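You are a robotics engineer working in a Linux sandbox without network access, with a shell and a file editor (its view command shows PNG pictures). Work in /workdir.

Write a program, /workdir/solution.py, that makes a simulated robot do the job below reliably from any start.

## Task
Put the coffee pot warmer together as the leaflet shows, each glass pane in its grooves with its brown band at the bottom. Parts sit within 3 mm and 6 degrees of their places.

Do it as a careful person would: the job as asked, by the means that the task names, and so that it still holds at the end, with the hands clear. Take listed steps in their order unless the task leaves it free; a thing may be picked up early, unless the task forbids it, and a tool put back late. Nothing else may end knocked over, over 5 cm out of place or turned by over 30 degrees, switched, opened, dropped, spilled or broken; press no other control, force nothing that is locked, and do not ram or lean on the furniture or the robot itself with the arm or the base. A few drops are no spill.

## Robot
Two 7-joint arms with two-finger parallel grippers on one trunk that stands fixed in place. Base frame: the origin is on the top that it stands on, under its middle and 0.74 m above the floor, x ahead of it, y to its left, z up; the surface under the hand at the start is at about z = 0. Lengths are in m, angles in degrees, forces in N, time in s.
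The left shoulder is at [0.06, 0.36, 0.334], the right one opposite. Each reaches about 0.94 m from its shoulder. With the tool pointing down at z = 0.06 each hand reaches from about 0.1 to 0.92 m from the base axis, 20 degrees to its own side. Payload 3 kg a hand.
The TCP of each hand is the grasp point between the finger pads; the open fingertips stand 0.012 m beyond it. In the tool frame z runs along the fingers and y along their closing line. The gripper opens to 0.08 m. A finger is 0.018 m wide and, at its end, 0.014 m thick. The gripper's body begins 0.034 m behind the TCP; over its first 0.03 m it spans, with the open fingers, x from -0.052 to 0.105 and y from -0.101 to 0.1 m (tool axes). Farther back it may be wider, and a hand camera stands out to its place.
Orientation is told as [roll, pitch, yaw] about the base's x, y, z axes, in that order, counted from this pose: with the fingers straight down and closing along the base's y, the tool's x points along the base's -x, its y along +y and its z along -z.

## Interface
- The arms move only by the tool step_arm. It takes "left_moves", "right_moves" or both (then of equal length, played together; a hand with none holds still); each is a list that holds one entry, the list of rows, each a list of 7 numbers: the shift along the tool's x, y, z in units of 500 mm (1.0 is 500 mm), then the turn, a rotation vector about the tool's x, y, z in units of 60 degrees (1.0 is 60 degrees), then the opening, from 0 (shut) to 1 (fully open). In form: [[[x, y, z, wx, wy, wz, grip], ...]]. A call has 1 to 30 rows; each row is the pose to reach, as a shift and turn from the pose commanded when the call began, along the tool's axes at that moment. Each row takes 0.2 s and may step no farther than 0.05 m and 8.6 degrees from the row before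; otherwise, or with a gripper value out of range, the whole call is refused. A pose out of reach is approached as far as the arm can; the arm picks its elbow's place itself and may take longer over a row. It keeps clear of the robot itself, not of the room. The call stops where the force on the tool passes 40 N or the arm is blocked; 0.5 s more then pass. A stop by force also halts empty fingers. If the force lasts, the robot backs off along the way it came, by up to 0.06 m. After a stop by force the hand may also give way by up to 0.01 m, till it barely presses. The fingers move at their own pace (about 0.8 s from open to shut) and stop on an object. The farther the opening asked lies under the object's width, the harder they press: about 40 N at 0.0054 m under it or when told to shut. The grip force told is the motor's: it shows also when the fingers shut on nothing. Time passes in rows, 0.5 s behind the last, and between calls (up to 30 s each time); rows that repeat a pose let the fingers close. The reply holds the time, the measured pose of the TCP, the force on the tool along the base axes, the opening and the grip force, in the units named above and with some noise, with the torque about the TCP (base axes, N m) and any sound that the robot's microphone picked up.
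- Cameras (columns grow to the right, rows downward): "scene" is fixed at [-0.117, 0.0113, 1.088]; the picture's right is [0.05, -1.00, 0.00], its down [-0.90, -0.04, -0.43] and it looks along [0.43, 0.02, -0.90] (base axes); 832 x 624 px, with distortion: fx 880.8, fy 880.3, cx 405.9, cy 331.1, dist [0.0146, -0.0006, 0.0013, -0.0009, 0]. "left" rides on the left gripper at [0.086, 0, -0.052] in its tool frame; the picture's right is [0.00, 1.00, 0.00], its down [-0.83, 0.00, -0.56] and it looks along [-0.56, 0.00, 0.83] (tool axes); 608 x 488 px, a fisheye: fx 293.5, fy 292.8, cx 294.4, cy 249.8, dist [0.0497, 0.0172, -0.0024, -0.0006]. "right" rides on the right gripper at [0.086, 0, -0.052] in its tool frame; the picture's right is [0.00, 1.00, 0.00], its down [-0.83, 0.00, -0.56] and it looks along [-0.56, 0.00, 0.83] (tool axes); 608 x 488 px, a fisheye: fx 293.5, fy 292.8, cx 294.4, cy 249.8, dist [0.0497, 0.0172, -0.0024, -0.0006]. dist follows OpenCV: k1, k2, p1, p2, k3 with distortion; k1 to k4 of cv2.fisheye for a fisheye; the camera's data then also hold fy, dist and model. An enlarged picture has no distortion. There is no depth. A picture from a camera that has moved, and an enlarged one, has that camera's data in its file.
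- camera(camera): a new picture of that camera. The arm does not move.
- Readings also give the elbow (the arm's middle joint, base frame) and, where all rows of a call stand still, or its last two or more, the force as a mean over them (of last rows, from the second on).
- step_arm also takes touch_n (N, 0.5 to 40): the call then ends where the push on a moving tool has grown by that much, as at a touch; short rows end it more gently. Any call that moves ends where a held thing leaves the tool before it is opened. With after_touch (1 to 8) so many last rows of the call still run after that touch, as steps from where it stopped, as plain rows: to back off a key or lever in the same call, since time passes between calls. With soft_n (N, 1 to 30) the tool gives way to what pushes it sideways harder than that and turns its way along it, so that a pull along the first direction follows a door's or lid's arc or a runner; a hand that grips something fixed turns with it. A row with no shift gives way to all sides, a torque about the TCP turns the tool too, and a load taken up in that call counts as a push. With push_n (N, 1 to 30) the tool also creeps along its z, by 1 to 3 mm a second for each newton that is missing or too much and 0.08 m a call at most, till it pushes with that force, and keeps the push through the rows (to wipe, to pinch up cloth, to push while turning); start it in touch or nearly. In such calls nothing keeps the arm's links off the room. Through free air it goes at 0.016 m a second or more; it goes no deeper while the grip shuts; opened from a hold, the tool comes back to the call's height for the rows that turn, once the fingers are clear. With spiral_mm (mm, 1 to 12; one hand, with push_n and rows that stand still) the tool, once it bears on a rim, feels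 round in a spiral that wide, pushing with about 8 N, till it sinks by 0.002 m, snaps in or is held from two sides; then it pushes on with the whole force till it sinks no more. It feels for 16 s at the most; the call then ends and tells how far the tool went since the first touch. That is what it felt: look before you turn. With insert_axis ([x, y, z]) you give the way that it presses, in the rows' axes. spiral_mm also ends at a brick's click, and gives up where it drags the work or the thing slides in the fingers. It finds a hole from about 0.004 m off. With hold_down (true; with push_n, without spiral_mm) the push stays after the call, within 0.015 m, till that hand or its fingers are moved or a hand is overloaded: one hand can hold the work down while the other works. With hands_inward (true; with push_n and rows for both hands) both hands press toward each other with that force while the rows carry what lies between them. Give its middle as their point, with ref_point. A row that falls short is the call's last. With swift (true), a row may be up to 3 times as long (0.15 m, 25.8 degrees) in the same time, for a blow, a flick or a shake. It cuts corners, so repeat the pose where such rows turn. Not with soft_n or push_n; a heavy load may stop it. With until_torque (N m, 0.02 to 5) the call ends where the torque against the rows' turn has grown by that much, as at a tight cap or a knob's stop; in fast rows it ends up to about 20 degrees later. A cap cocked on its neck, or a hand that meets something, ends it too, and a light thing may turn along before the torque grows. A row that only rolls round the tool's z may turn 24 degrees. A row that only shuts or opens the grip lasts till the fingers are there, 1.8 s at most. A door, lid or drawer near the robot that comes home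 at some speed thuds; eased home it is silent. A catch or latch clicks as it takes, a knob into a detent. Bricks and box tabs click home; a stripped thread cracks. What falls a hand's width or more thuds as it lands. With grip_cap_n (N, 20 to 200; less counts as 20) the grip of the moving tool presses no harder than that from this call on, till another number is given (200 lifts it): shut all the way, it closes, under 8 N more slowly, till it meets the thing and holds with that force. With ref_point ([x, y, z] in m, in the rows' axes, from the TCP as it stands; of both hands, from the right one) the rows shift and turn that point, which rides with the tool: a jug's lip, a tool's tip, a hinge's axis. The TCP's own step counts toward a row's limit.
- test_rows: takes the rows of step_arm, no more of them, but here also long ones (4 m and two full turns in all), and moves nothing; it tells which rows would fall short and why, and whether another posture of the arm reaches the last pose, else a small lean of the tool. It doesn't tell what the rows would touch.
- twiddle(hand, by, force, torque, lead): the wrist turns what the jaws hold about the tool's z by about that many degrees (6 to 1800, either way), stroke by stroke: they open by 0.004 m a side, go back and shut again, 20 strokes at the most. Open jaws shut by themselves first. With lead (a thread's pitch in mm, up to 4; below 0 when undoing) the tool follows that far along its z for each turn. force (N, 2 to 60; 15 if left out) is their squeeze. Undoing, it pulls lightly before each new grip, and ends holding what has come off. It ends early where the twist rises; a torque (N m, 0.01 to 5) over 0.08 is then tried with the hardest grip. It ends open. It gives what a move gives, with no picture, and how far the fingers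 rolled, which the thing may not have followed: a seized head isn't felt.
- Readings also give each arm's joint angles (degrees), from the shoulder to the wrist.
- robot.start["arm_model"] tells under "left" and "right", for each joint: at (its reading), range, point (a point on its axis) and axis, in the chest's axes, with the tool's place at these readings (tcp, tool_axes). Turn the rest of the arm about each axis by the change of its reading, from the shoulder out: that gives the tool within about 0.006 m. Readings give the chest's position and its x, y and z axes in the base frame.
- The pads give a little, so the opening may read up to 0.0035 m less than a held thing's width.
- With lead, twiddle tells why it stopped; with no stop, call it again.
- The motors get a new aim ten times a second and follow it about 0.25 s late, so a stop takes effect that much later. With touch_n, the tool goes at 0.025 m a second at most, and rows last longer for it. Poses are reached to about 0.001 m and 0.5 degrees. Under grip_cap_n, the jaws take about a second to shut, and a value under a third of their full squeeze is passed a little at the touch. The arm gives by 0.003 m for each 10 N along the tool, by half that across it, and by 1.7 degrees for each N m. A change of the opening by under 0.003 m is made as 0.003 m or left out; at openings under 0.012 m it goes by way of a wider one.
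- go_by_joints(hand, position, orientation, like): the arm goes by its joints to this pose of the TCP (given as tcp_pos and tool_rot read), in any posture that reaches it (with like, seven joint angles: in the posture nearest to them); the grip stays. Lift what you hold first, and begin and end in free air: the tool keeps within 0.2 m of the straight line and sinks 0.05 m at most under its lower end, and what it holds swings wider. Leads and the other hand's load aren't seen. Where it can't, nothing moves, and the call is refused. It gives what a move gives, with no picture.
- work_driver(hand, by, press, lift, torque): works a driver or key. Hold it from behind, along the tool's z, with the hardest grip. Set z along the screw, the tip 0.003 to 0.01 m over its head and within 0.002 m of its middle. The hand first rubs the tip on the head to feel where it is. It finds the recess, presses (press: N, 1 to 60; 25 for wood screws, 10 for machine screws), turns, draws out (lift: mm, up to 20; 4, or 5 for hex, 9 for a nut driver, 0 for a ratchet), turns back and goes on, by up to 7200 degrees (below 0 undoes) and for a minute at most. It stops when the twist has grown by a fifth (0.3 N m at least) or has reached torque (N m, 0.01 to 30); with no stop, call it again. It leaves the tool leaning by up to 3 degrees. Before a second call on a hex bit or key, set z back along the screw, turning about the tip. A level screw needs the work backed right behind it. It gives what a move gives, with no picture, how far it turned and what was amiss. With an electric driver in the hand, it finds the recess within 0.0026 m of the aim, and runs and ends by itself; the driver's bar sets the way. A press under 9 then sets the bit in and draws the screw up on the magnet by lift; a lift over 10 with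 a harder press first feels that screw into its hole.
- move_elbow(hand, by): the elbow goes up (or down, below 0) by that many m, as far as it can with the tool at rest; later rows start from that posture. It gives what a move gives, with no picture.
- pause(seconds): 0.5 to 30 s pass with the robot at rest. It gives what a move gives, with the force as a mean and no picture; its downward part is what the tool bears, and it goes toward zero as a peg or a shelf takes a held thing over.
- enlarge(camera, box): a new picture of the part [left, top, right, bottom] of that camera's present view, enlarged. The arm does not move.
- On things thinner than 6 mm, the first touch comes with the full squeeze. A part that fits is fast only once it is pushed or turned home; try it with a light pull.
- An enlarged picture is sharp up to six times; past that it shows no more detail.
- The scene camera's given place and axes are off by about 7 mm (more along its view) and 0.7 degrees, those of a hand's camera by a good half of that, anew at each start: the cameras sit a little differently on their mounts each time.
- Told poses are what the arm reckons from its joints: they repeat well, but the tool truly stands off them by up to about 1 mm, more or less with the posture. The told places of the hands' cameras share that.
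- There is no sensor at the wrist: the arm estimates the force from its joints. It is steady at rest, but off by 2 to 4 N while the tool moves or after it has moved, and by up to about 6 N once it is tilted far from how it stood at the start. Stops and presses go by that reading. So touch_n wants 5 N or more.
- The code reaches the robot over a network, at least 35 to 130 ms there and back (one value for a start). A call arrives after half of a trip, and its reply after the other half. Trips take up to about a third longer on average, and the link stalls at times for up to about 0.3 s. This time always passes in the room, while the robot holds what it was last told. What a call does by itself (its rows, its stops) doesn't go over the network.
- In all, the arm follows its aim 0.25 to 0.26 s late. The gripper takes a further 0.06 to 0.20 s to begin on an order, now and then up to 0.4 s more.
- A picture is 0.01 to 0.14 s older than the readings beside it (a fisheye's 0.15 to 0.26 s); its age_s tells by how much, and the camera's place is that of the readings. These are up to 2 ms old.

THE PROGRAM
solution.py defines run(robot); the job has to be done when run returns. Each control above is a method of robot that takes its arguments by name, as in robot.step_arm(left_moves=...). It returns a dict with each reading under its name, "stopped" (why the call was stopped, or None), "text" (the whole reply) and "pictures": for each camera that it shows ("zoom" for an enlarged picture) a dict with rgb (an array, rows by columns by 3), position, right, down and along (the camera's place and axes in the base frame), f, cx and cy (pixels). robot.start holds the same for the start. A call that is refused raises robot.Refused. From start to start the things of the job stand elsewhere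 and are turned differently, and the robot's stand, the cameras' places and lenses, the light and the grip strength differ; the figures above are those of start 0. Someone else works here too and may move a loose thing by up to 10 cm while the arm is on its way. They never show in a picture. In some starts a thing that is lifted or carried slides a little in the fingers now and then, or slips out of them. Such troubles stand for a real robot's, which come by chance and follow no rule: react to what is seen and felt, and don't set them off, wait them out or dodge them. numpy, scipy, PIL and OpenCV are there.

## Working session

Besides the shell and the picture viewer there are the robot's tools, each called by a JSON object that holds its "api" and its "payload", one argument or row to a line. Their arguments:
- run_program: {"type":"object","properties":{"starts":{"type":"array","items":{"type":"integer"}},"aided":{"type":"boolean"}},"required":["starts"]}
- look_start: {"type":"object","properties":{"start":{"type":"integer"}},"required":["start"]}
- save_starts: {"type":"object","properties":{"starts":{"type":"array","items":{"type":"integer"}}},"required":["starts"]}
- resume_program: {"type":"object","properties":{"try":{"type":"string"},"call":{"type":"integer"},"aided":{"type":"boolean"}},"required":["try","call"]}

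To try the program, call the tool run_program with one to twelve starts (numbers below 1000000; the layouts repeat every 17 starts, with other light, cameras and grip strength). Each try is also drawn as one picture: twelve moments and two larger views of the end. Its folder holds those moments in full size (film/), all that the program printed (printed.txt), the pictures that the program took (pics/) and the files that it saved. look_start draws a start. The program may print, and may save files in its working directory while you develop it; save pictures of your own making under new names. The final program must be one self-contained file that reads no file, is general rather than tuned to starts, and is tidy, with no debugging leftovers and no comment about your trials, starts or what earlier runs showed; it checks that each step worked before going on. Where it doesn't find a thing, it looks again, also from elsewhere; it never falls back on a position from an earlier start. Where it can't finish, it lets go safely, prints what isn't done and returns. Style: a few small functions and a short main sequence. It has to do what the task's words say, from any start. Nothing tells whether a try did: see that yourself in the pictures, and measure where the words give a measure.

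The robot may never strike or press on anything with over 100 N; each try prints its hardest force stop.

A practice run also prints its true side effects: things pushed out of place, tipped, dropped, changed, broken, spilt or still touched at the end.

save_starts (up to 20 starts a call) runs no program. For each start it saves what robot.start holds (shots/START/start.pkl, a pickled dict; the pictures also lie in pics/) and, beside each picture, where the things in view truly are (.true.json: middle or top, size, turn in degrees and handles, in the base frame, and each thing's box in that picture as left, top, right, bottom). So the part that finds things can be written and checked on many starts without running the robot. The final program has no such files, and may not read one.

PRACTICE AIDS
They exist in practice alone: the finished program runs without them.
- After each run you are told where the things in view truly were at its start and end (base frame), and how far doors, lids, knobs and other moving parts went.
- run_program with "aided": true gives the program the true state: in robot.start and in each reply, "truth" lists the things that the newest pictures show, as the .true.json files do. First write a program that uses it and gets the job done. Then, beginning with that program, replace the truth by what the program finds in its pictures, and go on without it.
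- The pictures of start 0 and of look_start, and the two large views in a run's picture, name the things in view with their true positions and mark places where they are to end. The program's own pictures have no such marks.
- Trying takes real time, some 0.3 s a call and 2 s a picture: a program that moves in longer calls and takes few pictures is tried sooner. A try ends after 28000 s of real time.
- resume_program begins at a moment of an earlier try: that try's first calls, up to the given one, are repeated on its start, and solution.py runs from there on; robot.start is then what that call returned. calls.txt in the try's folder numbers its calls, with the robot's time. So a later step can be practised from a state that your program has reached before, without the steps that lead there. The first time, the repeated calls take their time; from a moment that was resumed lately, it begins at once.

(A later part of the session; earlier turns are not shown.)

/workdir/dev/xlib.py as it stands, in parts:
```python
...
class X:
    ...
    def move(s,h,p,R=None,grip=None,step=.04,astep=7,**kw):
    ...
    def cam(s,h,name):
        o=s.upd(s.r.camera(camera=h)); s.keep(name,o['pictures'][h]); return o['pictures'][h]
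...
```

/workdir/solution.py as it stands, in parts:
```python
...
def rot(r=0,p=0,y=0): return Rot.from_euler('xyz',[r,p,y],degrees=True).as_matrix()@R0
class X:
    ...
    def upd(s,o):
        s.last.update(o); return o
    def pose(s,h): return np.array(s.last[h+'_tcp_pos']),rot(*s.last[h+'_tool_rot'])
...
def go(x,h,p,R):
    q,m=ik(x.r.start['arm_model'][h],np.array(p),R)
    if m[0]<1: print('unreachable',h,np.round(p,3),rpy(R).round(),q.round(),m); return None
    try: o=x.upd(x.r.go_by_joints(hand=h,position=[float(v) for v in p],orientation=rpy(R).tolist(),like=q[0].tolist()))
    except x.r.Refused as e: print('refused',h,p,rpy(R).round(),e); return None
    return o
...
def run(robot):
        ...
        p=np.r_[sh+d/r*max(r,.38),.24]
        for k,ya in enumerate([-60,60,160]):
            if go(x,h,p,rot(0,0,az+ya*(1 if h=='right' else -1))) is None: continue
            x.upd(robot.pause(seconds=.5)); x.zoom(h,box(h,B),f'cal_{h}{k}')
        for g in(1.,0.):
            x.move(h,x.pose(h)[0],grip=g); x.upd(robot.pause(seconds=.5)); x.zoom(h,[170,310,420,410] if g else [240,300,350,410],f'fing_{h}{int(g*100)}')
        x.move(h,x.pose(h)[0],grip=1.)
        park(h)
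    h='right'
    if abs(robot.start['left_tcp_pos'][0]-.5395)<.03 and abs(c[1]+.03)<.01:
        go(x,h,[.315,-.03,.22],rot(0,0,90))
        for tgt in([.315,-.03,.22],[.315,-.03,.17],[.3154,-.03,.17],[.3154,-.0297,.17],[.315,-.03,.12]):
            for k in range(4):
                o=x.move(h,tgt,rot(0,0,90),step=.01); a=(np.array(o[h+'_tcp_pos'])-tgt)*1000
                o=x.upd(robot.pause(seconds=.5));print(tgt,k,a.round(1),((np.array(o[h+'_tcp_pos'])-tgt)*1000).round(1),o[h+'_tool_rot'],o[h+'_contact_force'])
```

{"api": "run_program", "payload": {
  "starts": [17,18,19,20,21,22,23,24,25],
  "aided": true
}}

```text
start 17: the program ran to its end; ended at 110 s after 90 calls; force stops 0; side effects: none; picture: runs/004_start17/film.png
truly, at the start (base frame, m): brass candle cup middle [0.158, 0.165, 0.006], turned -113.0 degrees; white tealight middle [0.169, -0.002, 0.008], turned 174.0 degrees; short glass chimney middle [0.263, 0.312, 0.023], turned -156.0 degrees; short green glass pane middle [0.28, 0.124, 0.04], turned -83.0 degrees; short green glass pane middle [0.319, 0.129, 0.04], turned -83.0 degrees; long orange glass pane middle [0.359, 0.133, 0.04], turned -83.0 degrees; long orange glass pane middle [0.399, 0.138, 0.04], turned -83.0 degrees; bronze crown frame middle [0.422, -0.301, 0.008], turned -48.0 degrees; long brass grate bar middle [0.238, -0.292, 0.009], turned -35.0 degrees; short brass grate bar middle [0.132, -0.056, 0.009], turned -174.0 degrees; leaflet middle [0.64, -0.076, 0.133], turned -90.0 degrees; beech pane stand middle [0.339, 0.131, 0.01], turned -83.0 degrees; bronze warmer base middle [0.315, -0.03, 0.047], turned -90.0 degrees; beech bar stand middle [0.275, -0.22, 0.007], turned -90.0 degrees
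truly, at the end (base frame, m): brass candle cup middle [0.158, 0.165, 0.006], turned -113.0 degrees; white tealight middle [0.169, -0.002, 0.008], turned 174.0 degrees; short glass chimney middle [0.263, 0.312, 0.023], turned -156.0 degrees; short green glass pane middle [0.28, 0.124, 0.04], turned -83.0 degrees; short green glass pane middle [0.319, 0.129, 0.04], turned -83.0 degrees; long orange glass pane middle [0.359, 0.133, 0.04], turned -83.0 degrees; long orange glass pane middle [0.399, 0.138, 0.04], turned -83.0 degrees; bronze crown frame middle [0.422, -0.301, 0.008], turned -48.0 degrees; short brass grate bar middle [0.132, -0.056, 0.009], turned -174.0 degrees; bronze warmer base middle [0.315, -0.03, 0.047], turned -90.0 degrees; beech pane stand middle [0.339, 0.131, 0.01], turned -83.0 degrees; beech bar stand middle [0.275, -0.22, 0.007], turned -90.0 degrees; leaflet middle [0.64, -0.076, 0.133], turned -90.0 degrees
[0.315, -0.03, 0.22] 0 [ 0.4 -0.4  0.2] [0.4 0.  0.2] [0.4, 0.0, 90.3] [0.2, 2.2, -1.9]
[0.315, -0.03, 0.22] 1 [-0.9  0.1 -0.1] [-0.9  0.  -0.1] [-0.1, 0.1, 89.8] [0.0, 1.3, -0.5]
[0.315, -0.03, 0.22] 2 [ 0.2  0.1 -0.1] [ 0.1  0.2 -0.1] [-0.1, 0.1, 89.8] [-0.8, 1.7, 0.0]
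[0.315, -0.03, 0.22] 3 [ 0.2  0.1 -0.1] [ 0.1  0.1 -0.1] [-0.2, -0.4, 90.3] [-1.8, 0.8, -0.1]
[0.315, -0.03, 0.17] 0 [-0.1  0.4  0. ] [-0.1  0.4  0.2] [0.0, 0.2, 89.8] [-1.0, 0.1, 0.3]
[0.315, -0.03, 0.17] 1 [-0.1  0.4  0.2] [-0.1  0.4  0.2] [0.0, 0.2, 89.8] [-0.9, 0.2, 0.2]
[0.315, -0.03, 0.17] 2 [ 0.1 -0.8  0.5] [ 0.  -0.9  0.5] [0.4, -0.4, 90.3] [-0.6, 0.3, -0.2]
[0.315, -0.03, 0.17] 3 [ 0.6  0.3 -0.7] [ 0.3  0.4 -0.6] [-0.1, 0.1, 90.0] [-1.0, 0.9, -0.2]
[0.3154, -0.03, 0.17] 0 [-0.2  0.2  0. ] [-0.2  0.2  0. ] [-0.1, 0.1, 90.0] [-1.4, 0.8, -0.6]
[0.3154, -0.03, 0.17] 1 [-0.2  0.2  0. ] [-0.2  0.2  0. ] [-0.1, 0.1, 90.0] [-1.6, 0.9, -0.6]
[0.3154, -0.03, 0.17] 2 [-0.3 -0.7  0.3] [-0.3 -0.6  0.2] [-0.1, 0.1, 90.0] [-0.7, 1.4, -0.5]
[0.3154, -0.03, 0.17] 3 [ 0.7 -0.2 -0.1] [ 0.8 -0.3  0. ] [0.2, -0.3, 90.0] [-1.1, 0.6, 0.3]
[0.3154, -0.0297, 0.17] 0 [-0.1  0.6  0.1] [0.1 0.3 0.2] [0.2, -0.3, 90.0] [-1.4, 0.7, -0.8]
[0.3154, -0.0297, 0.17] 1 [0.  0.3 0.1] [0.  0.4 0.1] [-0.2, 0.2, 90.0] [-2.3, 1.4, -0.8]
[0.3154, -0.0297, 0.17] 2 [-0.1 -0.7  0. ] [-0.1 -0.7  0. ] [-0.2, 0.2, 90.0] [-2.2, 1.6, -0.6]
[0.3154, -0.0297, 0.17] 3 [0.  0.4 0. ] [0.1 0.4 0. ] [0.3, 0.2, 90.0] [-1.2, 1.0, -0.7]
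[0.315, -0.03, 0.12] 0 [-0.1  0.5 -0.2] [-0.2  0.5  0. ] [-0.2, -0.2, 90.0] [0.0, 1.1, 0.1]
[0.315, -0.03, 0.12] 1 [-0.4 -0.6 -0.2] [-0.4 -0.5 -0.2] [-0.2, -0.2, 90.0] [0.4, 1.3, -0.1]
[0.315, -0.03, 0.12] 2 [ 0.2  0.1 -0.5] [ 0.3  0.2 -0.3] [0.2, 0.2, 90.1] [0.7, 2.0, -0.5]
[0.315, -0.03, 0.12] 3 [ 0.3  0.2 -0.3] [ 0.3  0.2 -0.3] [0.2, 0.2, 90.1] [0.6, 2.2, -0.7]

start 18: the program ran to its end; ended at 68 s after 49 calls; force stops 0; side effects: none; picture: runs/004_start18/film.png
truly, at the start (base frame, m): brass candle cup middle [0.176, -0.122, 0.006], turned 169.0 degrees; white tealight middle [0.479, 0.245, 0.008], turned -81.0 degrees; short glass chimney middle [0.106, -0.019, 0.023], turned 33.0 degrees; short green glass pane middle [0.302, 0.158, 0.04], turned -72.0 degrees; short green glass pane middle [0.341, 0.17, 0.04], turned -72.0 degrees; long orange glass pane middle [0.379, 0.182, 0.04], turned -72.0 degrees; long orange glass pane middle [0.417, 0.194, 0.04], turned -72.0 degrees; bronze crown frame middle [0.408, -0.266, 0.008], turned -86.0 degrees; long brass grate bar middle [0.23, -0.073, 0.009], turned -86.0 degrees; short brass grate bar middle [0.166, -0.21, 0.009], turned -1.0 degrees; beech pane stand middle [0.36, 0.176, 0.01], turned -72.0 degrees; leaflet middle [0.613, -0.031, 0.133], turned -98.0 degrees; bronze warmer base middle [0.315, -0.03, 0.047], turned -90.0 degrees
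truly, at the end (base frame, m): brass candle cup middle [0.176, -0.122, 0.006], turned 169.0 degrees; white tealight middle [0.479, 0.245, 0.008], turned -81.0 degrees; short glass chimney middle [0.106, -0.019, 0.023], turned 33.0 degrees; short green glass pane middle [0.302, 0.158, 0.04], turned -72.0 degrees; short green glass pane middle [0.341, 0.17, 0.04], turned -72.0 degrees; long orange glass pane middle [0.379, 0.182, 0.04], turned -72.0 degrees; long orange glass pane middle [0.417, 0.194, 0.04], turned -72.0 degrees; bronze crown frame middle [0.408, -0.266, 0.008], turned -86.0 degrees; long brass grate bar middle [0.23, -0.073, 0.009], turned -86.0 degrees

start 19: the program ran to its end; ended at 68 s after 49 calls; force stops 0; side effects: none; picture: runs/004_start19/film.png
truly, at the start (base frame, m): brass candle cup middle [0.29, 0.287, 0.006], turned -101.0 degrees; white tealight middle [0.078, 0.149, 0.008], turned 104.0 degrees; short glass chimney middle [0.158, 0.174, 0.023], turned -162.0 degrees; short green glass pane middle [0.338, 0.159, 0.04], turned -78.0 degrees; short green glass pane middle [0.377, 0.167, 0.04], turned -78.0 degrees; long orange glass pane middle [0.416, 0.175, 0.04], turned -78.0 degrees; long orange glass pane middle [0.455, 0.183, 0.04], turned -78.0 degrees; bronze crown frame middle [0.438, -0.228, 0.008], turned 101.0 degrees; long brass grate bar middle [0.167, -0.24, 0.009], turned 125.0 degrees; short brass grate bar middle [0.19, -0.134, 0.009], turned 168.0 degrees; leaflet middle [0.634, -0.05, 0.133], turned -90.0 degrees; beech pane stand middle [0.397, 0.171, 0.01], turned -78.0 degrees; bronze warmer base middle [0.315, -0.03, 0.047], turned -90.0 degrees
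truly, at the end (base frame, m): brass candle cup middle [0.29, 0.287, 0.006], turned -101.0 degrees; white tealight middle [0.078, 0.149, 0.008], turned 104.0 degrees; short glass chimney middle [0.158, 0.174, 0.023], turned -162.0 degrees; short green glass pane middle [0.338, 0.159, 0.04], turned -78.0 degrees; short green glass pane middle [0.377, 0.167, 0.04], turned -78.0 degrees; long orange glass pane middle [0.416, 0.175, 0.04], turned -78.0 degrees; long orange glass pane middle [0.455, 0.183, 0.04], turned -78.0 degrees; bronze crown frame middle [0.438, -0.228, 0.008], turned 101.0 degrees; long brass grate bar middle [0.167, -0.24, 0.009], turned 125.0 degrees

start 20: the program ran to its end; ended at 64 s after 49 calls; force stops 0; side effects: none; picture: runs/004_start20/film.png
truly, at the start (base frame, m): brass candle cup middle [0.475, -0.028, 0.006], turned -157.0 degrees; white tealight middle [0.085, 0.103, 0.008], turned -38.0 degrees; short glass chimney middle [0.275, 0.256, 0.023], turned 28.0 degrees; short green glass pane middle [0.344, 0.093, 0.04], turned -77.0 degrees; short green glass pane middle [0.383, 0.101, 0.04], turned -77.0 degrees; long orange glass pane middle [0.422, 0.11, 0.04], turned -77.0 degrees; long orange glass pane middle [0.461, 0.119, 0.04], turned -77.0 degrees; bronze crown frame middle [0.306, -0.42, 0.008], turned -99.0 degrees; long brass grate bar middle [0.132, -0.049, 0.009], turned 43.0 degrees; short brass grate bar middle [0.048, -0.157, 0.009], turned -96.0 degrees; leaflet middle [0.64, -0.116, 0.133], turned -90.0 degrees; beech pane stand middle [0.403, 0.106, 0.01], turned -77.0 degrees
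truly, at the end (base frame, m): brass candle cup middle [0.475, -0.028, 0.006], turned -157.0 degrees; white tealight middle [0.085, 0.103, 0.008], turned -38.0 degrees; short glass chimney middle [0.275, 0.256, 0.023], turned 28.0 degrees; short green glass pane middle [0.344, 0.093, 0.04], turned -77.0 degrees; short green glass pane middle [0.383, 0.101, 0.04], turned -77.0 degrees; long orange glass pane middle [0.422, 0.11, 0.04], turned -77.0 degrees; long orange glass pane middle [0.461, 0.119, 0.04], turned -77.0 degrees; bronze crown frame middle [0.306, -0.42, 0.008], turned -99.0 degrees; long brass grate bar middle [0.132, -0.049, 0.009], turned 43.0 degrees; short brass grate bar middle [0.048, -0.157, 0.009], turned -96.0 degrees

start 21: the program ran to its end; ended at 67 s after 49 calls; force stops 0; side effects: none; picture: runs/004_start21/film.png
truly, at the start (base frame, m): brass candle cup middle [0.116, -0.034, 0.006], turned 146.0 degrees; white tealight middle [0.494, 0.083, 0.008], turned -171.0 degrees; short glass chimney middle [0.315, 0.189, 0.023], turned 5.0 degrees; short green glass pane middle [0.299, 0.036, 0.04], turned -72.0 degrees; short green glass pane middle [0.337, 0.048, 0.04], turned -72.0 degrees; long orange glass pane middle [0.375, 0.06, 0.04], turned -72.0 degrees; long orange glass pane middle [0.413, 0.072, 0.04], turned -72.0 degrees; bronze crown frame middle [0.431, -0.307, 0.008], turned -86.0 degrees; short brass grate bar middle [0.203, -0.38, 0.009], turned 102.0 degrees; leaflet middle [0.636, -0.172, 0.133], turned -88.0 degrees; bronze warmer base middle [0.315, -0.13, 0.047], turned -90.0 degrees; beech bar stand middle [0.275, -0.32, 0.007], turned -90.0 degrees; beech pane stand middle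 [0.356, 0.054, 0.01], turned -72.0 degrees
truly, at the end (base frame, m): brass candle cup middle [0.116, -0.034, 0.006], turned 146.0 degrees; white tealight middle [0.494, 0.083, 0.008], turned -171.0 degrees; short glass chimney middle [0.315, 0.189, 0.023], turned 5.0 degrees; short green glass pane middle [0.299, 0.036, 0.04], turned -72.0 degrees; short green glass pane middle [0.337, 0.048, 0.04], turned -72.0 degrees; long orange glass pane middle [0.375, 0.06, 0.04], turned -72.0 degrees; long orange glass pane middle [0.413, 0.072, 0.04], turned -72.0 degrees; bronze crown frame middle [0.431, -0.307, 0.008], turned -86.0 degrees; short brass grate bar middle [0.203, -0.38, 0.009], turned 102.0 degrees

start 22: the program ran to its end; ended at 64 s after 49 calls; force stops 0; side effects: none; picture: runs/004_start22/film.png
truly, at the start (base frame, m): brass candle cup middle [0.178, 0.072, 0.006], turned -21.0 degrees; white tealight middle [0.485, 0.248, 0.008], turned 105.0 degrees; short glass chimney middle [0.277, 0.177, 0.023], turned -145.0 degrees; short green glass pane middle [0.381, 0.146, 0.04], turned -91.0 degrees; short green glass pane middle [0.421, 0.145, 0.04], turned -91.0 degrees; long orange glass pane middle [0.461, 0.144, 0.04], turned -91.0 degrees; long orange glass pane middle [0.501, 0.144, 0.04], turned -91.0 degrees; bronze crown frame middle [0.459, -0.259, 0.008], turned -92.0 degrees; short brass grate bar middle [0.191, -0.113, 0.009], turned 57.0 degrees; leaflet middle [0.641, -0.046, 0.133], turned -92.0 degrees; bronze warmer base middle [0.315, -0.03, 0.047], turned -90.0 degrees; beech pane stand middle [0.441, 0.145, 0.01], turned -91.0 degrees; beech bar stand middle [0.275, -0.22, 0.007], turned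 -90.0 degrees
truly, at the end (base frame, m): brass candle cup middle [0.178, 0.072, 0.006], turned -21.0 degrees; white tealight middle [0.485, 0.248, 0.008], turned 105.0 degrees; short glass chimney middle [0.277, 0.177, 0.023], turned -145.0 degrees; short green glass pane middle [0.381, 0.146, 0.04], turned -91.0 degrees; short green glass pane middle [0.421, 0.145, 0.04], turned -91.0 degrees; long orange glass pane middle [0.461, 0.144, 0.04], turned -91.0 degrees; long orange glass pane middle [0.501, 0.144, 0.04], turned -91.0 degrees; bronze crown frame middle [0.459, -0.259, 0.008], turned -92.0 degrees; short brass grate bar middle [0.191, -0.113, 0.009], turned 57.0 degrees

start 23: the program ran to its end; ended at 68 s after 49 calls; force stops 0; side effects: none; picture: runs/004_start23/film.png
truly, at the start (base frame, m): brass candle cup middle [0.292, 0.417, 0.006], turned -54.0 degrees; white tealight middle [0.451, -0.039, 0.008], turned -156.0 degrees; short glass chimney middle [0.478, 0.323, 0.023], turned 179.0 degrees; short green glass pane middle [0.23, 0.28, 0.04], turned -108.0 degrees; short green glass pane middle [0.268, 0.268, 0.04], turned -108.0 degrees; long orange glass pane middle [0.306, 0.256, 0.04], turned -108.0 degrees; long orange glass pane middle [0.344, 0.244, 0.04], turned -108.0 degrees; bronze crown frame middle [0.441, -0.209, 0.008], turned -6.0 degrees; long brass grate bar middle [0.136, 0.16, 0.009], turned 71.0 degrees; short brass grate bar middle [0.453, 0.047, 0.009], turned -49.0 degrees; leaflet middle [0.644, 0.034, 0.133], turned -90.0 degrees; bronze warmer base middle [0.315, 0.07, 0.047], turned -90.0 degrees
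truly, at the end (base frame, m): brass candle cup middle [0.292, 0.417, 0.006], turned -54.0 degrees; white tealight middle [0.451, -0.039, 0.008], turned -156.0 degrees; short glass chimney middle [0.478, 0.323, 0.023], turned 179.0 degrees; short green glass pane middle [0.23, 0.28, 0.04], turned -108.0 degrees; short green glass pane middle [0.268, 0.268, 0.04], turned -108.0 degrees; long orange glass pane middle [0.306, 0.256, 0.04], turned -108.0 degrees; long orange glass pane middle [0.344, 0.244, 0.04], turned -108.0 degrees; bronze crown frame middle [0.441, -0.209, 0.008], turned -6.0 degrees; long brass grate bar middle [0.136, 0.16, 0.009], turned 71.0 degrees; short brass grate bar middle [0.453, 0.047, 0.009], turned -49.0 degrees

start 24: the program ran to its end; ended at 63 s after 49 calls; force stops 0; side effects: none; picture: runs/004_start24/film.png
truly, at the start (base frame, m): brass candle cup middle [0.432, 0.074, 0.006], turned -64.0 degrees; white tealight middle [0.206, 0.37, 0.008], turned -15.0 degrees; short glass chimney middle [0.378, 0.404, 0.023], turned 63.0 degrees; short green glass pane middle [0.356, 0.284, 0.04], turned -99.0 degrees; short green glass pane middle [0.396, 0.278, 0.04], turned -99.0 degrees; long orange glass pane middle [0.435, 0.272, 0.04], turned -99.0 degrees; long orange glass pane middle [0.475, 0.265, 0.04], turned -99.0 degrees; bronze crown frame middle [0.437, -0.095, 0.008], turned -9.0 degrees; long brass grate bar middle [0.24, 0.241, 0.009], turned 147.0 degrees; short brass grate bar middle [0.101, 0.081, 0.009], turned -141.0 degrees; leaflet middle [0.644, 0.06, 0.133], turned -89.0 degrees; beech pane stand middle [0.415, 0.275, 0.01], turned -99.0 degrees; bronze warmer base middle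 [0.315, 0.07, 0.047], turned -90.0 degrees
truly, at the end (base frame, m): brass candle cup middle [0.432, 0.074, 0.006], turned -64.0 degrees; white tealight middle [0.206, 0.37, 0.008], turned -15.0 degrees; short glass chimney middle [0.378, 0.404, 0.023], turned 63.0 degrees; short green glass pane middle [0.356, 0.284, 0.04], turned -99.0 degrees; short green glass pane middle [0.396, 0.278, 0.04], turned -99.0 degrees; long orange glass pane middle [0.435, 0.272, 0.04], turned -99.0 degrees; long orange glass pane middle [0.475, 0.265, 0.04], turned -99.0 degrees; bronze crown frame middle [0.437, -0.095, 0.008], turned -9.0 degrees; long brass grate bar middle [0.24, 0.241, 0.009], turned 147.0 degrees; short brass grate bar middle [0.101, 0.081, 0.009], turned -141.0 degrees

start 25: the program ran to its end; ended at 65 s after 49 calls; force stops 0; side effects: none; picture: runs/004_start25/film.png
truly, at the start (base frame, m): brass candle cup middle [0.16, 0.094, 0.006], turned 136.0 degrees; white tealight middle [0.467, -0.103, 0.008], turned -20.0 degrees; short glass chimney middle [0.26, 0.021, 0.023], turned 85.0 degrees; short green glass pane middle [0.326, 0.038, 0.04], turned -83.0 degrees; short green glass pane middle [0.365, 0.043, 0.04], turned -83.0 degrees; long orange glass pane middle [0.405, 0.048, 0.04], turned -83.0 degrees; long orange glass pane middle [0.444, 0.053, 0.04], turned -83.0 degrees; bronze crown frame middle [0.412, -0.328, 0.008], turned -91.0 degrees; long brass grate bar middle [0.404, -0.159, 0.009], turned 81.0 degrees; short brass grate bar middle [0.328, -0.297, 0.009], turned 90.0 degrees; leaflet middle [0.615, -0.132, 0.133], turned -90.0 degrees; bronze warmer base middle [0.315, -0.13, 0.047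], turned -90.0 degrees
truly, at the end (base frame, m): brass candle cup middle [0.16, 0.094, 0.006], turned 136.0 degrees; white tealight middle [0.467, -0.103, 0.008], turned -20.0 degrees; short glass chimney middle [0.26, 0.021, 0.023], turned 85.0 degrees; short green glass pane middle [0.326, 0.038, 0.04], turned -83.0 degrees; short green glass pane middle [0.365, 0.043, 0.04], turned -83.0 degrees; long orange glass pane middle [0.405, 0.048, 0.04], turned -83.0 degrees; long orange glass pane middle [0.444, 0.053, 0.04], turned -83.0 degrees; bronze crown frame middle [0.412, -0.328, 0.008], turned -91.0 degrees; long brass grate bar middle [0.404, -0.159, 0.009], turned 81.0 degrees; short brass grate bar middle [0.328, -0.297, 0.009], turned 90.0 degrees
```

```bash
cd /workdir; python3 - <<'E'
s=open('solution.py').read()
i=s.index("    h='right'\n    if abs")
s=s[:i]+'''    h='right' if c[1]>-.1 else 'left'
    if abs(c[1]+.08)<.01 or abs(c[1]-.02)<.01 or abs(c[1]+.23)<.01:
        sh=np.array([.06,.36 if h=='left' else -.36]);d=c[:2]-sh;rad=np.r_[d/np.linalg.norm(d),0];tan=np.cross([0,0,1],rad)
        for yaw,mode in((90 if h=='right' else -90,'side'),(0,'side'),(0,'dither')):
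            tgt=np.r_[c[:2],.16];Rt=rot(0,0,yaw)
            go(x,h,tgt+[0,0,.03],Rt)
            def err():
                p,R=x.pose(h);return tgt-p,Rot.from_matrix(Rt@R.T).as_rotvec(degrees=True)
            row=lambda dp,dw:[*(Rt.T@dp/.5),*(Rt.T@dw/60),1.]
            show=lambda n:print(h,yaw,mode,n,(-err()[0]*1000).round(1),(-err()[1]).round(1))
            for k in range(4):
                dp,dw=err()
                if mode=='side':
                    A=.002*tan+[0,0,.006];W=1.*rad+[0,0,1.5];rows=[row(dp+A*f,dw+W*f) for f in(1,1,.6,.3,.1,0)]
                else:
                    A=.002*tan+[0,0,.003]+.001*rad;W=1.*rad+[0,0,1.]+tan;rows=[row(dp+A*f,dw+W*f) for f in(1,-.8,.6,-.45,.33,-.24,.16,-.1,0)]
                x.upd(robot.step_arm(**{h+'_moves':[rows]}));show(k)
            for k in range(2):
                tgt=tgt-[0,0,.008];x.upd(robot.step_arm(**{h+'_moves':[[row(np.array([0,0,-.002*j]),np.zeros(3)) for j in range(1,5)]]},touch_n=6));show('down')
'''
open('solution.py','w').write(s)
E
```

```text
(no output)
```

{"api": "run_program", "payload": {
  "starts": [26,27,28,29,30,31,32,33],
  "aided": true
}}

```text
start 26: the program ran to its end; ended at 68 s after 49 calls; force stops 0; side effects: none; picture: runs/005_start26/film.png
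truly, at the start (base frame, m): brass candle cup middle [0.16, 0.077, 0.006], turned 79.0 degrees; white tealight middle [0.143, -0.014, 0.008], turned -74.0 degrees; short glass chimney middle [0.321, 0.221, 0.023], turned -23.0 degrees; short green glass pane middle [0.253, 0.087, 0.04], turned -126.0 degrees; short green glass pane middle [0.285, 0.063, 0.04], turned -126.0 degrees; long orange glass pane middle [0.317, 0.04, 0.04], turned -126.0 degrees; long orange glass pane middle [0.35, 0.016, 0.04], turned -126.0 degrees; bronze crown frame middle [0.371, -0.356, 0.008], turned 170.0 degrees; long brass grate bar middle [0.109, -0.123, 0.009], turned -93.0 degrees; short brass grate bar middle [0.225, -0.279, 0.009], turned 14.0 degrees; leaflet middle [0.541, -0.035, 0.133], turned -92.0 degrees; bronze warmer base middle [0.265, -0.13, 0.047], turned -90.0 degrees; beech pane stand middle [0.301, 0.052, 0.01], turned -126.0 degrees; beech bar stand middle [0.22, -0.337, 0.007], turned -113.0 degrees
truly, at the end (base frame, m): brass candle cup middle [0.16, 0.077, 0.006], turned 79.0 degrees; white tealight middle [0.143, -0.014, 0.008], turned -74.0 degrees; short glass chimney middle [0.321, 0.221, 0.023], turned -23.0 degrees; short green glass pane middle [0.253, 0.087, 0.04], turned -126.0 degrees; short green glass pane middle [0.285, 0.063, 0.04], turned -126.0 degrees; long orange glass pane middle [0.317, 0.04, 0.04], turned -126.0 degrees; long orange glass pane middle [0.35, 0.016, 0.04], turned -126.0 degrees; bronze crown frame middle [0.371, -0.356, 0.008], turned 170.0 degrees; long brass grate bar middle [0.109, -0.123, 0.009], turned -93.0 degrees; short brass grate bar middle [0.225, -0.279, 0.009], turned 14.0 degrees

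start 27: the program ran to its end; ended at 63 s after 49 calls; force stops 0; side effects: none; picture: runs/005_start27/film.png
truly, at the start (base frame, m): brass candle cup middle [0.226, 0.128, 0.006], turned -72.0 degrees; white tealight middle [0.078, 0.24, 0.008], turned -179.0 degrees; short glass chimney middle [0.138, 0.075, 0.023], turned 88.0 degrees; short green glass pane middle [0.361, 0.186, 0.04], turned -112.0 degrees; short green glass pane middle [0.399, 0.171, 0.04], turned -112.0 degrees; long orange glass pane middle [0.436, 0.156, 0.04], turned -112.0 degrees; long orange glass pane middle [0.473, 0.142, 0.04], turned -112.0 degrees; bronze crown frame middle [0.388, -0.27, 0.008], turned 87.0 degrees; long brass grate bar middle [0.105, -0.085, 0.009], turned 110.0 degrees; short brass grate bar middle [0.158, -0.229, 0.009], turned 123.0 degrees; leaflet middle [0.625, -0.162, 0.133], turned -86.0 degrees; bronze warmer base middle [0.315, -0.03, 0.047], turned -90.0 degrees; beech pane stand middle [0.417, 0.164, 0.01], turned -112.0 degrees; beech bar stand middle [0.275, -0.22, 0.007], turned -90.0 degrees
truly, at the end (base frame, m): brass candle cup middle [0.226, 0.128, 0.006], turned -72.0 degrees; white tealight middle [0.078, 0.24, 0.008], turned -179.0 degrees; short glass chimney middle [0.138, 0.075, 0.023], turned 88.0 degrees; short green glass pane middle [0.361, 0.186, 0.04], turned -112.0 degrees; short green glass pane middle [0.399, 0.171, 0.04], turned -112.0 degrees; long orange glass pane middle [0.436, 0.156, 0.04], turned -112.0 degrees; long orange glass pane middle [0.473, 0.142, 0.04], turned -112.0 degrees; bronze crown frame middle [0.388, -0.27, 0.008], turned 87.0 degrees; long brass grate bar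 middle [0.105, -0.085, 0.009], turned 110.0 degrees; short brass grate bar middle [0.158, -0.229, 0.009], turned 123.0 degrees

start 28: the program ran to its end; ended at 105 s after 70 calls; force stops 0; side effects: none; picture: runs/005_start28/film.png
truly, at the start (base frame, m): brass candle cup middle [0.316, 0.235, 0.006], turned 86.0 degrees; white tealight middle [0.423, -0.002, 0.008], turned 62.0 degrees; short glass chimney middle [0.219, 0.112, 0.023], turned -11.0 degrees; short green glass pane middle [0.342, 0.149, 0.04], turned -114.0 degrees; short green glass pane middle [0.379, 0.132, 0.04], turned -114.0 degrees; long orange glass pane middle [0.415, 0.116, 0.04], turned -114.0 degrees; long orange glass pane middle [0.452, 0.099, 0.04], turned -114.0 degrees; bronze crown frame middle [0.428, -0.259, 0.008], turned -94.0 degrees; long brass grate bar middle [0.145, -0.132, 0.009], turned -100.0 degrees; short brass grate bar middle [0.212, -0.218, 0.009], turned -101.0 degrees; leaflet middle [0.632, -0.135, 0.133], turned -93.0 degrees; bronze warmer base middle [0.315, -0.08, 0.047], turned -90.0 degrees; beech bar stand middle [0.275, -0.27, 0.007], turned -90.0 degrees; beech pane stand middle [0.397, 0.124, 0.01], turned -114.0 degrees
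truly, at the end (base frame, m): brass candle cup middle [0.316, 0.235, 0.006], turned 86.0 degrees; white tealight middle [0.423, -0.002, 0.008], turned 62.0 degrees; short glass chimney middle [0.219, 0.112, 0.023], turned -11.0 degrees; short green glass pane middle [0.342, 0.149, 0.04], turned -114.0 degrees; short green glass pane middle [0.379, 0.132, 0.04], turned -114.0 degrees; long orange glass pane middle [0.415, 0.116, 0.04], turned -114.0 degrees; long orange glass pane middle [0.452, 0.099, 0.04], turned -114.0 degrees; bronze crown frame middle [0.428, -0.259, 0.008], turned -94.0 degrees; long brass grate bar middle [0.145, -0.132, 0.009], turned -100.0 degrees; short brass grate bar middle [0.212, -0.218, 0.009], turned -101.0 degrees; bronze warmer base middle [0.315, -0.08, 0.047], turned -90.0 degrees; beech bar stand middle [0.275, -0.27, 0.007], turned -90.0 degrees; beech pane stand middle [0.397, 0.124, 0.01], turned -114.0 degrees; leaflet middle [0.632, -0.135, 0.133], turned -93.0 degrees
right 90 side 0 [0.6 0.7 0.4] [-0.1  0.1  0.4]
right 90 side 1 [-0.6 -0.2 -0.4] [0.2 0.2 0. ]
right 90 side 2 [ 0.5 -0.1 -0.1] [-0.2 -0.   0.2]
right 90 side 3 [ 0.1 -0.6 -0. ] [-0.2 -0.1 -0.3]
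right 90 side down [-0.4 -0.  -0. ] [-0.2 -0.1 -0.3]
right 90 side down [-0.2 -0.   0.1] [-0.2 -0.1 -0.3]
right 0 side 0 [-0.5 -0.7 -0.2] [ 0.1  0.5 -0.3]
right 0 side 1 [-0.   0.5  0.2] [0.1 0.  0.4]
right 0 side 2 [-0.1 -0.4  0.5] [-0.  -0.  -0.1]
right 0 side 3 [0.3 0.6 0.2] [-0.  -0.1 -0.1]
right 0 side down [ 0.4  0.7 -0.4] [-0.  -0.  -0.1]
right 0 side down [ 1.  -0.1 -0.9] [ 0.1 -0.  -0.1]
right 0 dither 0 [-0.1 -0.5 -0.1] [ 0.1 -0.  -0.1]
right 0 dither 1 [-0.  -0.6 -0.2] [-0.  -0.   0.4]
right 0 dither 2 [ 0.5  0.3 -0.1] [-0.  -0.  -0.1]
right 0 dither 3 [0.3 0.2 0.5] [-0.2 -0.1 -0.1]
right 0 dither down [-0.   0.3  0.1] [-0.2 -0.1 -0.1]
right 0 dither down [0.1 0.2 0.6] [-0.2 -0.1 -0.1]

start 29: the program ran to its end; ended at 68 s after 49 calls; force stops 0; side effects: none; picture: runs/005_start29/film.png
truly, at the start (base frame, m): brass candle cup middle [0.188, 0.216, 0.006], turned -117.0 degrees; white tealight middle [0.169, -0.102, 0.008], turned 173.0 degrees; short glass chimney middle [0.245, 0.315, 0.023], turned 152.0 degrees; short green glass pane middle [0.376, 0.128, 0.04], turned -87.0 degrees; short green glass pane middle [0.416, 0.13, 0.04], turned -87.0 degrees; long orange glass pane middle [0.456, 0.133, 0.04], turned -87.0 degrees; long orange glass pane middle [0.496, 0.135, 0.04], turned -87.0 degrees; bronze crown frame middle [0.427, -0.234, 0.008], turned 152.0 degrees; long brass grate bar middle [0.177, -0.217, 0.016], turned -122.0 degrees; short brass grate bar middle [0.191, 0.048, 0.009], turned 75.0 degrees; leaflet middle [0.635, -0.064, 0.133], turned -91.0 degrees; bronze warmer base middle [0.315, -0.03, 0.047], turned -90.0 degrees; beech pane stand middle [0.436, 0.132, 0.01], turned -87.0 degrees
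truly, at the end (base frame, m): brass candle cup middle [0.188, 0.216, 0.006], turned -117.0 degrees; short glass chimney middle [0.245, 0.315, 0.023], turned 152.0 degrees; short green glass pane middle [0.376, 0.128, 0.04], turned -87.0 degrees; short green glass pane middle [0.416, 0.13, 0.04], turned -87.0 degrees; long orange glass pane middle [0.456, 0.133, 0.04], turned -87.0 degrees; long orange glass pane middle [0.496, 0.135, 0.04], turned -87.0 degrees; bronze crown frame middle [0.427, -0.234, 0.008], turned 152.0 degrees; short brass grate bar middle [0.191, 0.048, 0.009], turned 75.0 degrees

start 30: the program ran to its end; ended at 107 s after 70 calls; force stops 0; side effects: none; picture: runs/005_start30/film.png
truly, at the start (base frame, m): brass candle cup middle [0.193, 0.071, 0.006], turned -127.0 degrees; white tealight middle [0.185, -0.164, 0.008], turned 26.0 degrees; short glass chimney middle [0.291, 0.154, 0.023], turned 8.0 degrees; short green glass pane middle [0.311, -0.014, 0.04], turned -83.0 degrees; short green glass pane middle [0.351, -0.009, 0.04], turned -83.0 degrees; long orange glass pane middle [0.391, -0.004, 0.04], turned -83.0 degrees; long orange glass pane middle [0.43, 0.001, 0.04], turned -83.0 degrees; bronze crown frame middle [0.42, -0.502, 0.008], turned 174.0 degrees; long brass grate bar middle [0.448, -0.234, 0.009], turned -103.0 degrees; short brass grate bar middle [0.161, -0.504, 0.009], turned -109.0 degrees; leaflet middle [0.623, -0.272, 0.133], turned -89.0 degrees; bronze warmer base middle [0.315, -0.23, 0.047], turned -90.0 degrees; beech pane stand middle [0.371, -0.007, 0.01], turned -83.0 degrees; beech bar stand middle [0.275, -0.42, 0.007], turned -90.0 degrees
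truly, at the end (base frame, m): short green glass pane middle [0.351, -0.009, 0.04], turned -83.0 degrees; long orange glass pane middle [0.391, -0.004, 0.04], turned -83.0 degrees; long orange glass pane middle [0.43, 0.001, 0.04], turned -83.0 degrees; bronze crown frame middle [0.42, -0.502, 0.008], turned 174.0 degrees; long brass grate bar middle [0.448, -0.234, 0.009], turned -103.0 degrees; short brass grate bar middle [0.161, -0.504, 0.009], turned -109.0 degrees; bronze warmer base middle [0.315, -0.23, 0.047], turned -90.0 degrees; beech bar stand middle [0.275, -0.42, 0.007], turned -90.0 degrees; beech pane stand middle [0.371, -0.007, 0.01], turned -83.0 degrees; leaflet middle [0.623, -0.272, 0.133], turned -89.0 degrees
left -90 side 0 [ 0.4 -0.   0.1] [-0.1 -0.4  0.2]
left -90 side 1 [-0.7 -0.   0.1] [ 0.1  0.1 -0.1]
left -90 side 2 [ 0.1 -0.3 -0.3] [0.1 0.  0.2]
left -90 side 3 [0.5 0.4 0.3] [-0.4  0.2 -0.3]
left -90 side down [ 0.7 -0.  -0. ] [-0.3  0.2 -0.3]
left -90 side down [ 0.5 -0.   0.3] [-0.3  0.2 -0.3]
left 0 side 0 [-0.2  0.1  0.3] [ 0.1 -0.2  0.2]
left 0 side 1 [ 0.7  0.2 -0.2] [ 0.3  0.3 -0.1]
left 0 side 2 [-0.1 -0.3 -0.3] [-0.3 -0.   0.2]
left 0 side 3 [-0.3  0.4  0.5] [ 0.2 -0.1 -0.3]
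left 0 side down [-0.4  0.3  0.2] [ 0.3 -0.1 -0.3]
left 0 side down [-0.  -0.  -0.5] [ 0.3 -0.1 -0.3]
left 0 dither 0 [-0.  -0.1  0.2] [-0.1  0.1  0.3]
left 0 dither 1 [-0.  -0.3 -0.6] [-0.1  0.2 -0.1]
left 0 dither 2 [ 0.5 -0.   0.2] [-0.  -0.4 -0. ]
left 0 dither 3 [ 0.1 -0.1 -0.2] [ 0.1 -0.  -0.1]
left 0 dither down [-0.1 -0.   0.2] [ 0.1 -0.  -0.1]
left 0 dither down [-0.1 -0.2  0.7] [ 0.1 -0.  -0.1]

start 31: the program ran to its end; ended at 111 s after 70 calls; force stops 0; side effects: none; picture: runs/005_start31/film.png
truly, at the start (base frame, m): brass candle cup middle [0.189, 0.15, 0.006], turned -107.0 degrees; white tealight middle [0.08, 0.047, 0.008], turned 88.0 degrees; short glass chimney middle [0.321, 0.318, 0.023], turned -174.0 degrees; short green glass pane middle [0.278, 0.095, 0.04], turned -88.0 degrees; short green glass pane middle [0.318, 0.097, 0.04], turned -88.0 degrees; long orange glass pane middle [0.358, 0.098, 0.04], turned -88.0 degrees; long orange glass pane middle [0.398, 0.099, 0.04], turned -88.0 degrees; bronze crown frame middle [0.299, -0.297, 0.008], turned -94.0 degrees; long brass grate bar middle [0.36, -0.044, 0.009], turned 52.0 degrees; short brass grate bar middle [0.042, -0.187, 0.009], turned -149.0 degrees; leaflet middle [0.538, -0.206, 0.133], turned -89.0 degrees; beech pane stand middle [0.338, 0.097, 0.01], turned -88.0 degrees
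truly, at the end (base frame, m): brass candle cup middle [0.189, 0.15, 0.006], turned -107.0 degrees; white tealight middle [0.08, 0.047, 0.008], turned 88.0 degrees; short glass chimney middle [0.321, 0.318, 0.023], turned -174.0 degrees; short green glass pane middle [0.278, 0.095, 0.04], turned -88.0 degrees; short green glass pane middle [0.318, 0.097, 0.04], turned -88.0 degrees; long orange glass pane middle [0.358, 0.098, 0.04], turned -88.0 degrees; long orange glass pane middle [0.398, 0.099, 0.04], turned -88.0 degrees; bronze crown frame middle [0.299, -0.297, 0.008], turned -94.0 degrees; long brass grate bar middle [0.36, -0.044, 0.009], turned 52.0 degrees; short brass grate bar middle [0.042, -0.187, 0.009], turned -149.0 degrees; bronze warmer base middle [0.215, -0.08, 0.047], turned -90.0 degrees; beech bar stand middle [0.175, -0.27, 0.007], turned -90.0 degrees; beech pane stand middle [0.338, 0.097, 0.01], turned -88.0 degrees; leaflet middle [0.538, -0.206, 0.133], turned -89.0 degrees
right 90 side 0 [ 0.2  0.2 -0.2] [0.5 0.2 0.1]
right 90 side 1 [ 0.9 -0.5  0.3] [-0.   0.1  0.2]
right 90 side 2 [-0.1 -0.3 -0.3] [-0.2 -0.4 -0.1]
right 90 side 3 [-0.   0.6 -0. ] [-0. -0. -0.]
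right 90 side down [-0.1  0.5  0.1] [-0.1 -0.1  0.1]
right 90 side down [-0.   0.3 -0.1] [-0.1 -0.   0.1]
right 0 side 0 [-0.6  0.4 -0.9] [ 0.3 -0.1 -0.3]
right 0 side 1 [-0.3 -0.4  0.7] [-0.1 -0.   0.3]
right 0 side 2 [ 0.5  0.1 -0.1] [-0.1  0.1  0. ]
right 0 side 3 [-0.4  0.1 -0.1] [0.1 0.1 0.1]
right 0 side down [-0.5  0.2  0.1] [0.1 0.1 0.1]
right 0 side down [-0.5 -0.2 -0.2] [0.1 0.1 0.1]
right 0 dither 0 [-0.3 -0.3 -0.3] [-0.2 -0.1 -0. ]
right 0 dither 1 [-0.2  0.2 -0.1] [-0. -0. -0.]
right 0 dither 2 [-0.   0.2 -0. ] [ 0.   0.2 -0.1]
right 0 dither 3 [ 0.3 -0.3 -0. ] [ 0.  -0.3  0.2]
right 0 dither down [ 0.3 -0.1  0.3] [ 0.  -0.3  0.2]
right 0 dither down [ 0.2 -0.  -0. ] [ 0.  -0.3  0.2]

start 32: the program ran to its end; ended at 64 s after 49 calls; force stops 0; side effects: none; picture: runs/005_start32/film.png
truly, at the start (base frame, m): brass candle cup middle [0.474, 0.362, 0.006], turned -78.0 degrees; white tealight middle [0.147, 0.091, 0.008], turned -162.0 degrees; short glass chimney middle [0.261, 0.458, 0.023], turned 55.0 degrees; short green glass pane middle [0.298, 0.256, 0.04], turned -103.0 degrees; short green glass pane middle [0.336, 0.247, 0.04], turned -103.0 degrees; long orange glass pane middle [0.375, 0.238, 0.04], turned -103.0 degrees; long orange glass pane middle [0.414, 0.228, 0.04], turned -103.0 degrees; bronze crown frame middle [0.411, -0.142, 0.008], turned -90.0 degrees; long brass grate bar middle [0.119, -0.043, 0.009], turned 60.0 degrees; short brass grate bar middle [0.292, -0.22, 0.009], turned 75.0 degrees; leaflet middle [0.611, 0.006, 0.133], turned -95.0 degrees; beech pane stand middle [0.356, 0.242, 0.01], turned -103.0 degrees; bronze warmer base middle [0.315, 0.07, 0.047], turned -90.0 degrees
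truly, at the end (base frame, m): brass candle cup middle [0.474, 0.362, 0.006], turned -78.0 degrees; white tealight middle [0.147, 0.091, 0.008], turned -162.0 degrees; short glass chimney middle [0.261, 0.458, 0.023], turned 55.0 degrees; short green glass pane middle [0.298, 0.256, 0.04], turned -103.0 degrees; short green glass pane middle [0.336, 0.247, 0.04], turned -103.0 degrees; long orange glass pane middle [0.375, 0.238, 0.04], turned -103.0 degrees; long orange glass pane middle [0.414, 0.228, 0.04], turned -103.0 degrees; bronze crown frame middle [0.411, -0.142, 0.008], turned -90.0 degrees; long brass grate bar middle [0.119, -0.043, 0.009], turned 60.0 degrees; short brass grate bar middle [0.292, -0.22, 0.009], turned 75.0 degrees

start 33: the program ran to its end; ended at 105 s after 70 calls; force stops 0; side effects: none; picture: runs/005_start33/film.png
truly, at the start (base frame, m): brass candle cup middle [0.43, 0.337, 0.006], turned 99.0 degrees; white tealight middle [0.469, 0.01, 0.008], turned 100.0 degrees; short glass chimney middle [0.175, 0.117, 0.023], turned -173.0 degrees; short green glass pane middle [0.313, 0.244, 0.04], turned -110.0 degrees; short green glass pane middle [0.351, 0.23, 0.04], turned -110.0 degrees; long orange glass pane middle [0.388, 0.216, 0.04], turned -110.0 degrees; long orange glass pane middle [0.426, 0.202, 0.04], turned -110.0 degrees; bronze crown frame middle [0.415, -0.168, 0.008], turned 14.0 degrees; long brass grate bar middle [0.14, 0.002, 0.009], turned -48.0 degrees; short brass grate bar middle [0.108, -0.148, 0.009], turned -12.0 degrees; leaflet middle [0.643, 0.028, 0.133], turned -90.0 degrees; beech pane stand middle [0.369, 0.223, 0.01], turned -110.0 degrees; bronze warmer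 base middle [0.315, 0.02, 0.047], turned -90.0 degrees
truly, at the end (base frame, m): brass candle cup middle [0.43, 0.337, 0.006], turned 99.0 degrees; white tealight middle [0.469, 0.01, 0.008], turned 100.0 degrees; short glass chimney middle [0.175, 0.117, 0.023], turned -173.0 degrees; short green glass pane middle [0.313, 0.244, 0.04], turned -110.0 degrees; short green glass pane middle [0.351, 0.23, 0.04], turned -110.0 degrees; long orange glass pane middle [0.388, 0.216, 0.04], turned -110.0 degrees; long orange glass pane middle [0.426, 0.202, 0.04], turned -110.0 degrees; bronze crown frame middle [0.415, -0.168, 0.008], turned 14.0 degrees; long brass grate bar middle [0.14, 0.002, 0.009], turned -48.0 degrees; short brass grate bar middle [0.108, -0.148, 0.009], turned -12.0 degrees; bronze warmer base middle [0.315, 0.02, 0.047], turned -90.0 degrees; beech bar stand middle [0.275, -0.17, 0.007], turned -90.0 degrees; beech pane stand middle [0.369, 0.223, 0.01], turned -110.0 degrees; leaflet middle [0.643, 0.028, 0.133], turned -90.0 degrees
right 90 side 0 [-0.2  0.5 -0.5] [0.1 0.2 0. ]
right 90 side 1 [-0.1 -0.4  0.3] [0.1 0.  0.3]
right 90 side 2 [0.2 0.1 0.2] [-0.4  0.1 -0.1]
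right 90 side 3 [ 0.1  0.1 -0.3] [ 0.1 -0.1 -0. ]
right 90 side down [-0.   0.1 -0.5] [ 0.1 -0.1 -0. ]
right 90 side down [-0.   0.4 -0.6] [ 0.1 -0.1 -0. ]
right 0 side 0 [-0.2  0.9  0.5] [-0.3  0.1  0.2]
right 0 side 1 [ 0.2 -0.3  0.2] [ 0.3 -0.  -0.1]
right 0 side 2 [ 0.6 -0.3 -0.2] [-0.2  0.2  0. ]
right 0 side 3 [-0.2 -0.2 -0.3] [ 0.1 -0.4  0. ]
right 0 side down [-0.4 -0.2 -0.1] [-0.  -0.4 -0. ]
right 0 side down [-0.4  0.2 -0.4] [-0.  -0.4 -0. ]
right 0 dither 0 [-0.1  0.2 -0.5] [-0.1 -0.1 -0.1]
right 0 dither 1 [-0.3  0.1 -0.3] [-0.  -0.   0.2]
right 0 dither 2 [0.6 0.1 0.2] [-0.  -0.2 -0. ]
right 0 dither 3 [-0.1 -0.2 -0.1] [-0.   0.3 -0. ]
right 0 dither down [-0.  -0.1  0.3] [-0.   0.3 -0. ]
right 0 dither down [-0.1 -0.1 -0.2] [-0.   0.3 -0. ]
```

```bash
cd /workdir
cat dev/xlib.py > solution.py; cat >> solution.py <<'E'
def run(robot):
    x=X(robot);h='right'
    go(x,'left',[.2,.68,.4],rot(0,0,66))
    Rt=rot(0,0,90);tgt=np.array([.315,-.03,.16]);go(x,h,tgt,Rt)
    def show(n):
        p,R=x.pose(h);print(n,((p-tgt)*1000).round(1),Rot.from_matrix(R@Rt.T).as_rotvec(degrees=True).round(1),x.last[h+'_contact_force'],x.last['time'])
    def rel(dp,dw=(0,0,0),n=1,**kw):
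        nonlocal tgt,Rt
        dp=np.array(dp)/1000;dw=np.array(dw,float)
        o=x.upd(robot.step_arm(right_moves=[[[*(Rt.T@dp/.5*k/n),*(Rt.T@dw/60*k/n),x.grip[h]] for k in range(1,n+1)]],**kw));tgt=tgt+dp;Rt=Rot.from_rotvec(dw,degrees=True).as_matrix()@Rt
        return o
    show('go')
    for d in(0,.1,.2,.3,.45,.7,1.5):
        for k in range(3): rel([0,0,-d]);show(f'z{d}')
    for d in(.05,.1,.2,.4):
        for k in(1,-1): rel([0,0,0],[0,0,d*k]);show(f'w{d}')
    for k in range(3): rel([0,0,-8],n=4,touch_n=6);show('touch')
    rel([0,0,0],n=3,push_n=5);show('push');print(x.last['text'][-200:],x.last['stopped'])
    x.grip[h]=0.;rel([0,0,0],n=5);show('shut')
    go(x,h,[.315,-.03,.15],rot(0,0,90))
    x.move(h,[.315,-.03,.035],rot(0,0,90));o=x.move(h,[.315,-.03,.01],touch_n=5,step=.002);print('recess',o['stopped'],o['right_tcp_pos'],o['right_contact_force'])
    o=x.upd(robot.pause(seconds=1));print(o['right_tcp_pos'],o['right_contact_force'])
    x.move(h,[.315,-.03,.04],rot(0,0,90));x.move(h,[.315,.01,.04],rot(0,0,90));o=x.move(h,[.315,.01,.01],touch_n=5,step=.002);print('plate',o['stopped'],o['right_tcp_pos'],o['right_contact_force'])
    o=x.upd(robot.pause(seconds=1));print(o['right_tcp_pos'],o['right_contact_force'])
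    x.move(h,[.315,.01,.15]);x.move(h,[.235,-.03,.15],rot(0,0,0));x.move(h,[.235,-.03,.017])
    print(x.last['stopped'],x.last['right_tcp_pos'])
    for f in(6,12,20):
        o=x.move(h,[.252,-.03,.017],touch_n=f,step=.002);print('side',f,o['stopped'],o['right_tcp_pos'],o['right_contact_force'])
        x.move(h,[.235,-.03,.017])
    x.move(h,[.235,-.03,.15],grip=.5)
    a=np.radians(-48);c=np.array([.422,-.301,0])+.0455*np.array([-np.sin(a),np.cos(a),0])
    go(x,h,c+[0,0,.12],rot(0,0,-48));x.move(h,c+[0,0,.0145],rot(0,0,-48),step=.02)
    o=x.upd(robot.pause(seconds=1));print(o['right_contact_force'],o['right_torque'])
    x.move(h,c+[0,0,.0145],grip=0.);o=x.upd(robot.pause(seconds=1));print(o['right_gripper_width'],o['right_grasp_force'],o['right_contact_force'])
    x.move(h,c+[0,0,.1],rot(0,0,-48),step=.02);o=x.upd(robot.pause(seconds=1));print(o['right_gripper_width'],o['right_grasp_force'],o['right_contact_force'],o['right_torque'],o['right_tool_rot'])
    x.cam(h,'frameheld');print([t for t in x.last['truth'] if 'frame' in t['name']])
E
```

```text
(no output)
```

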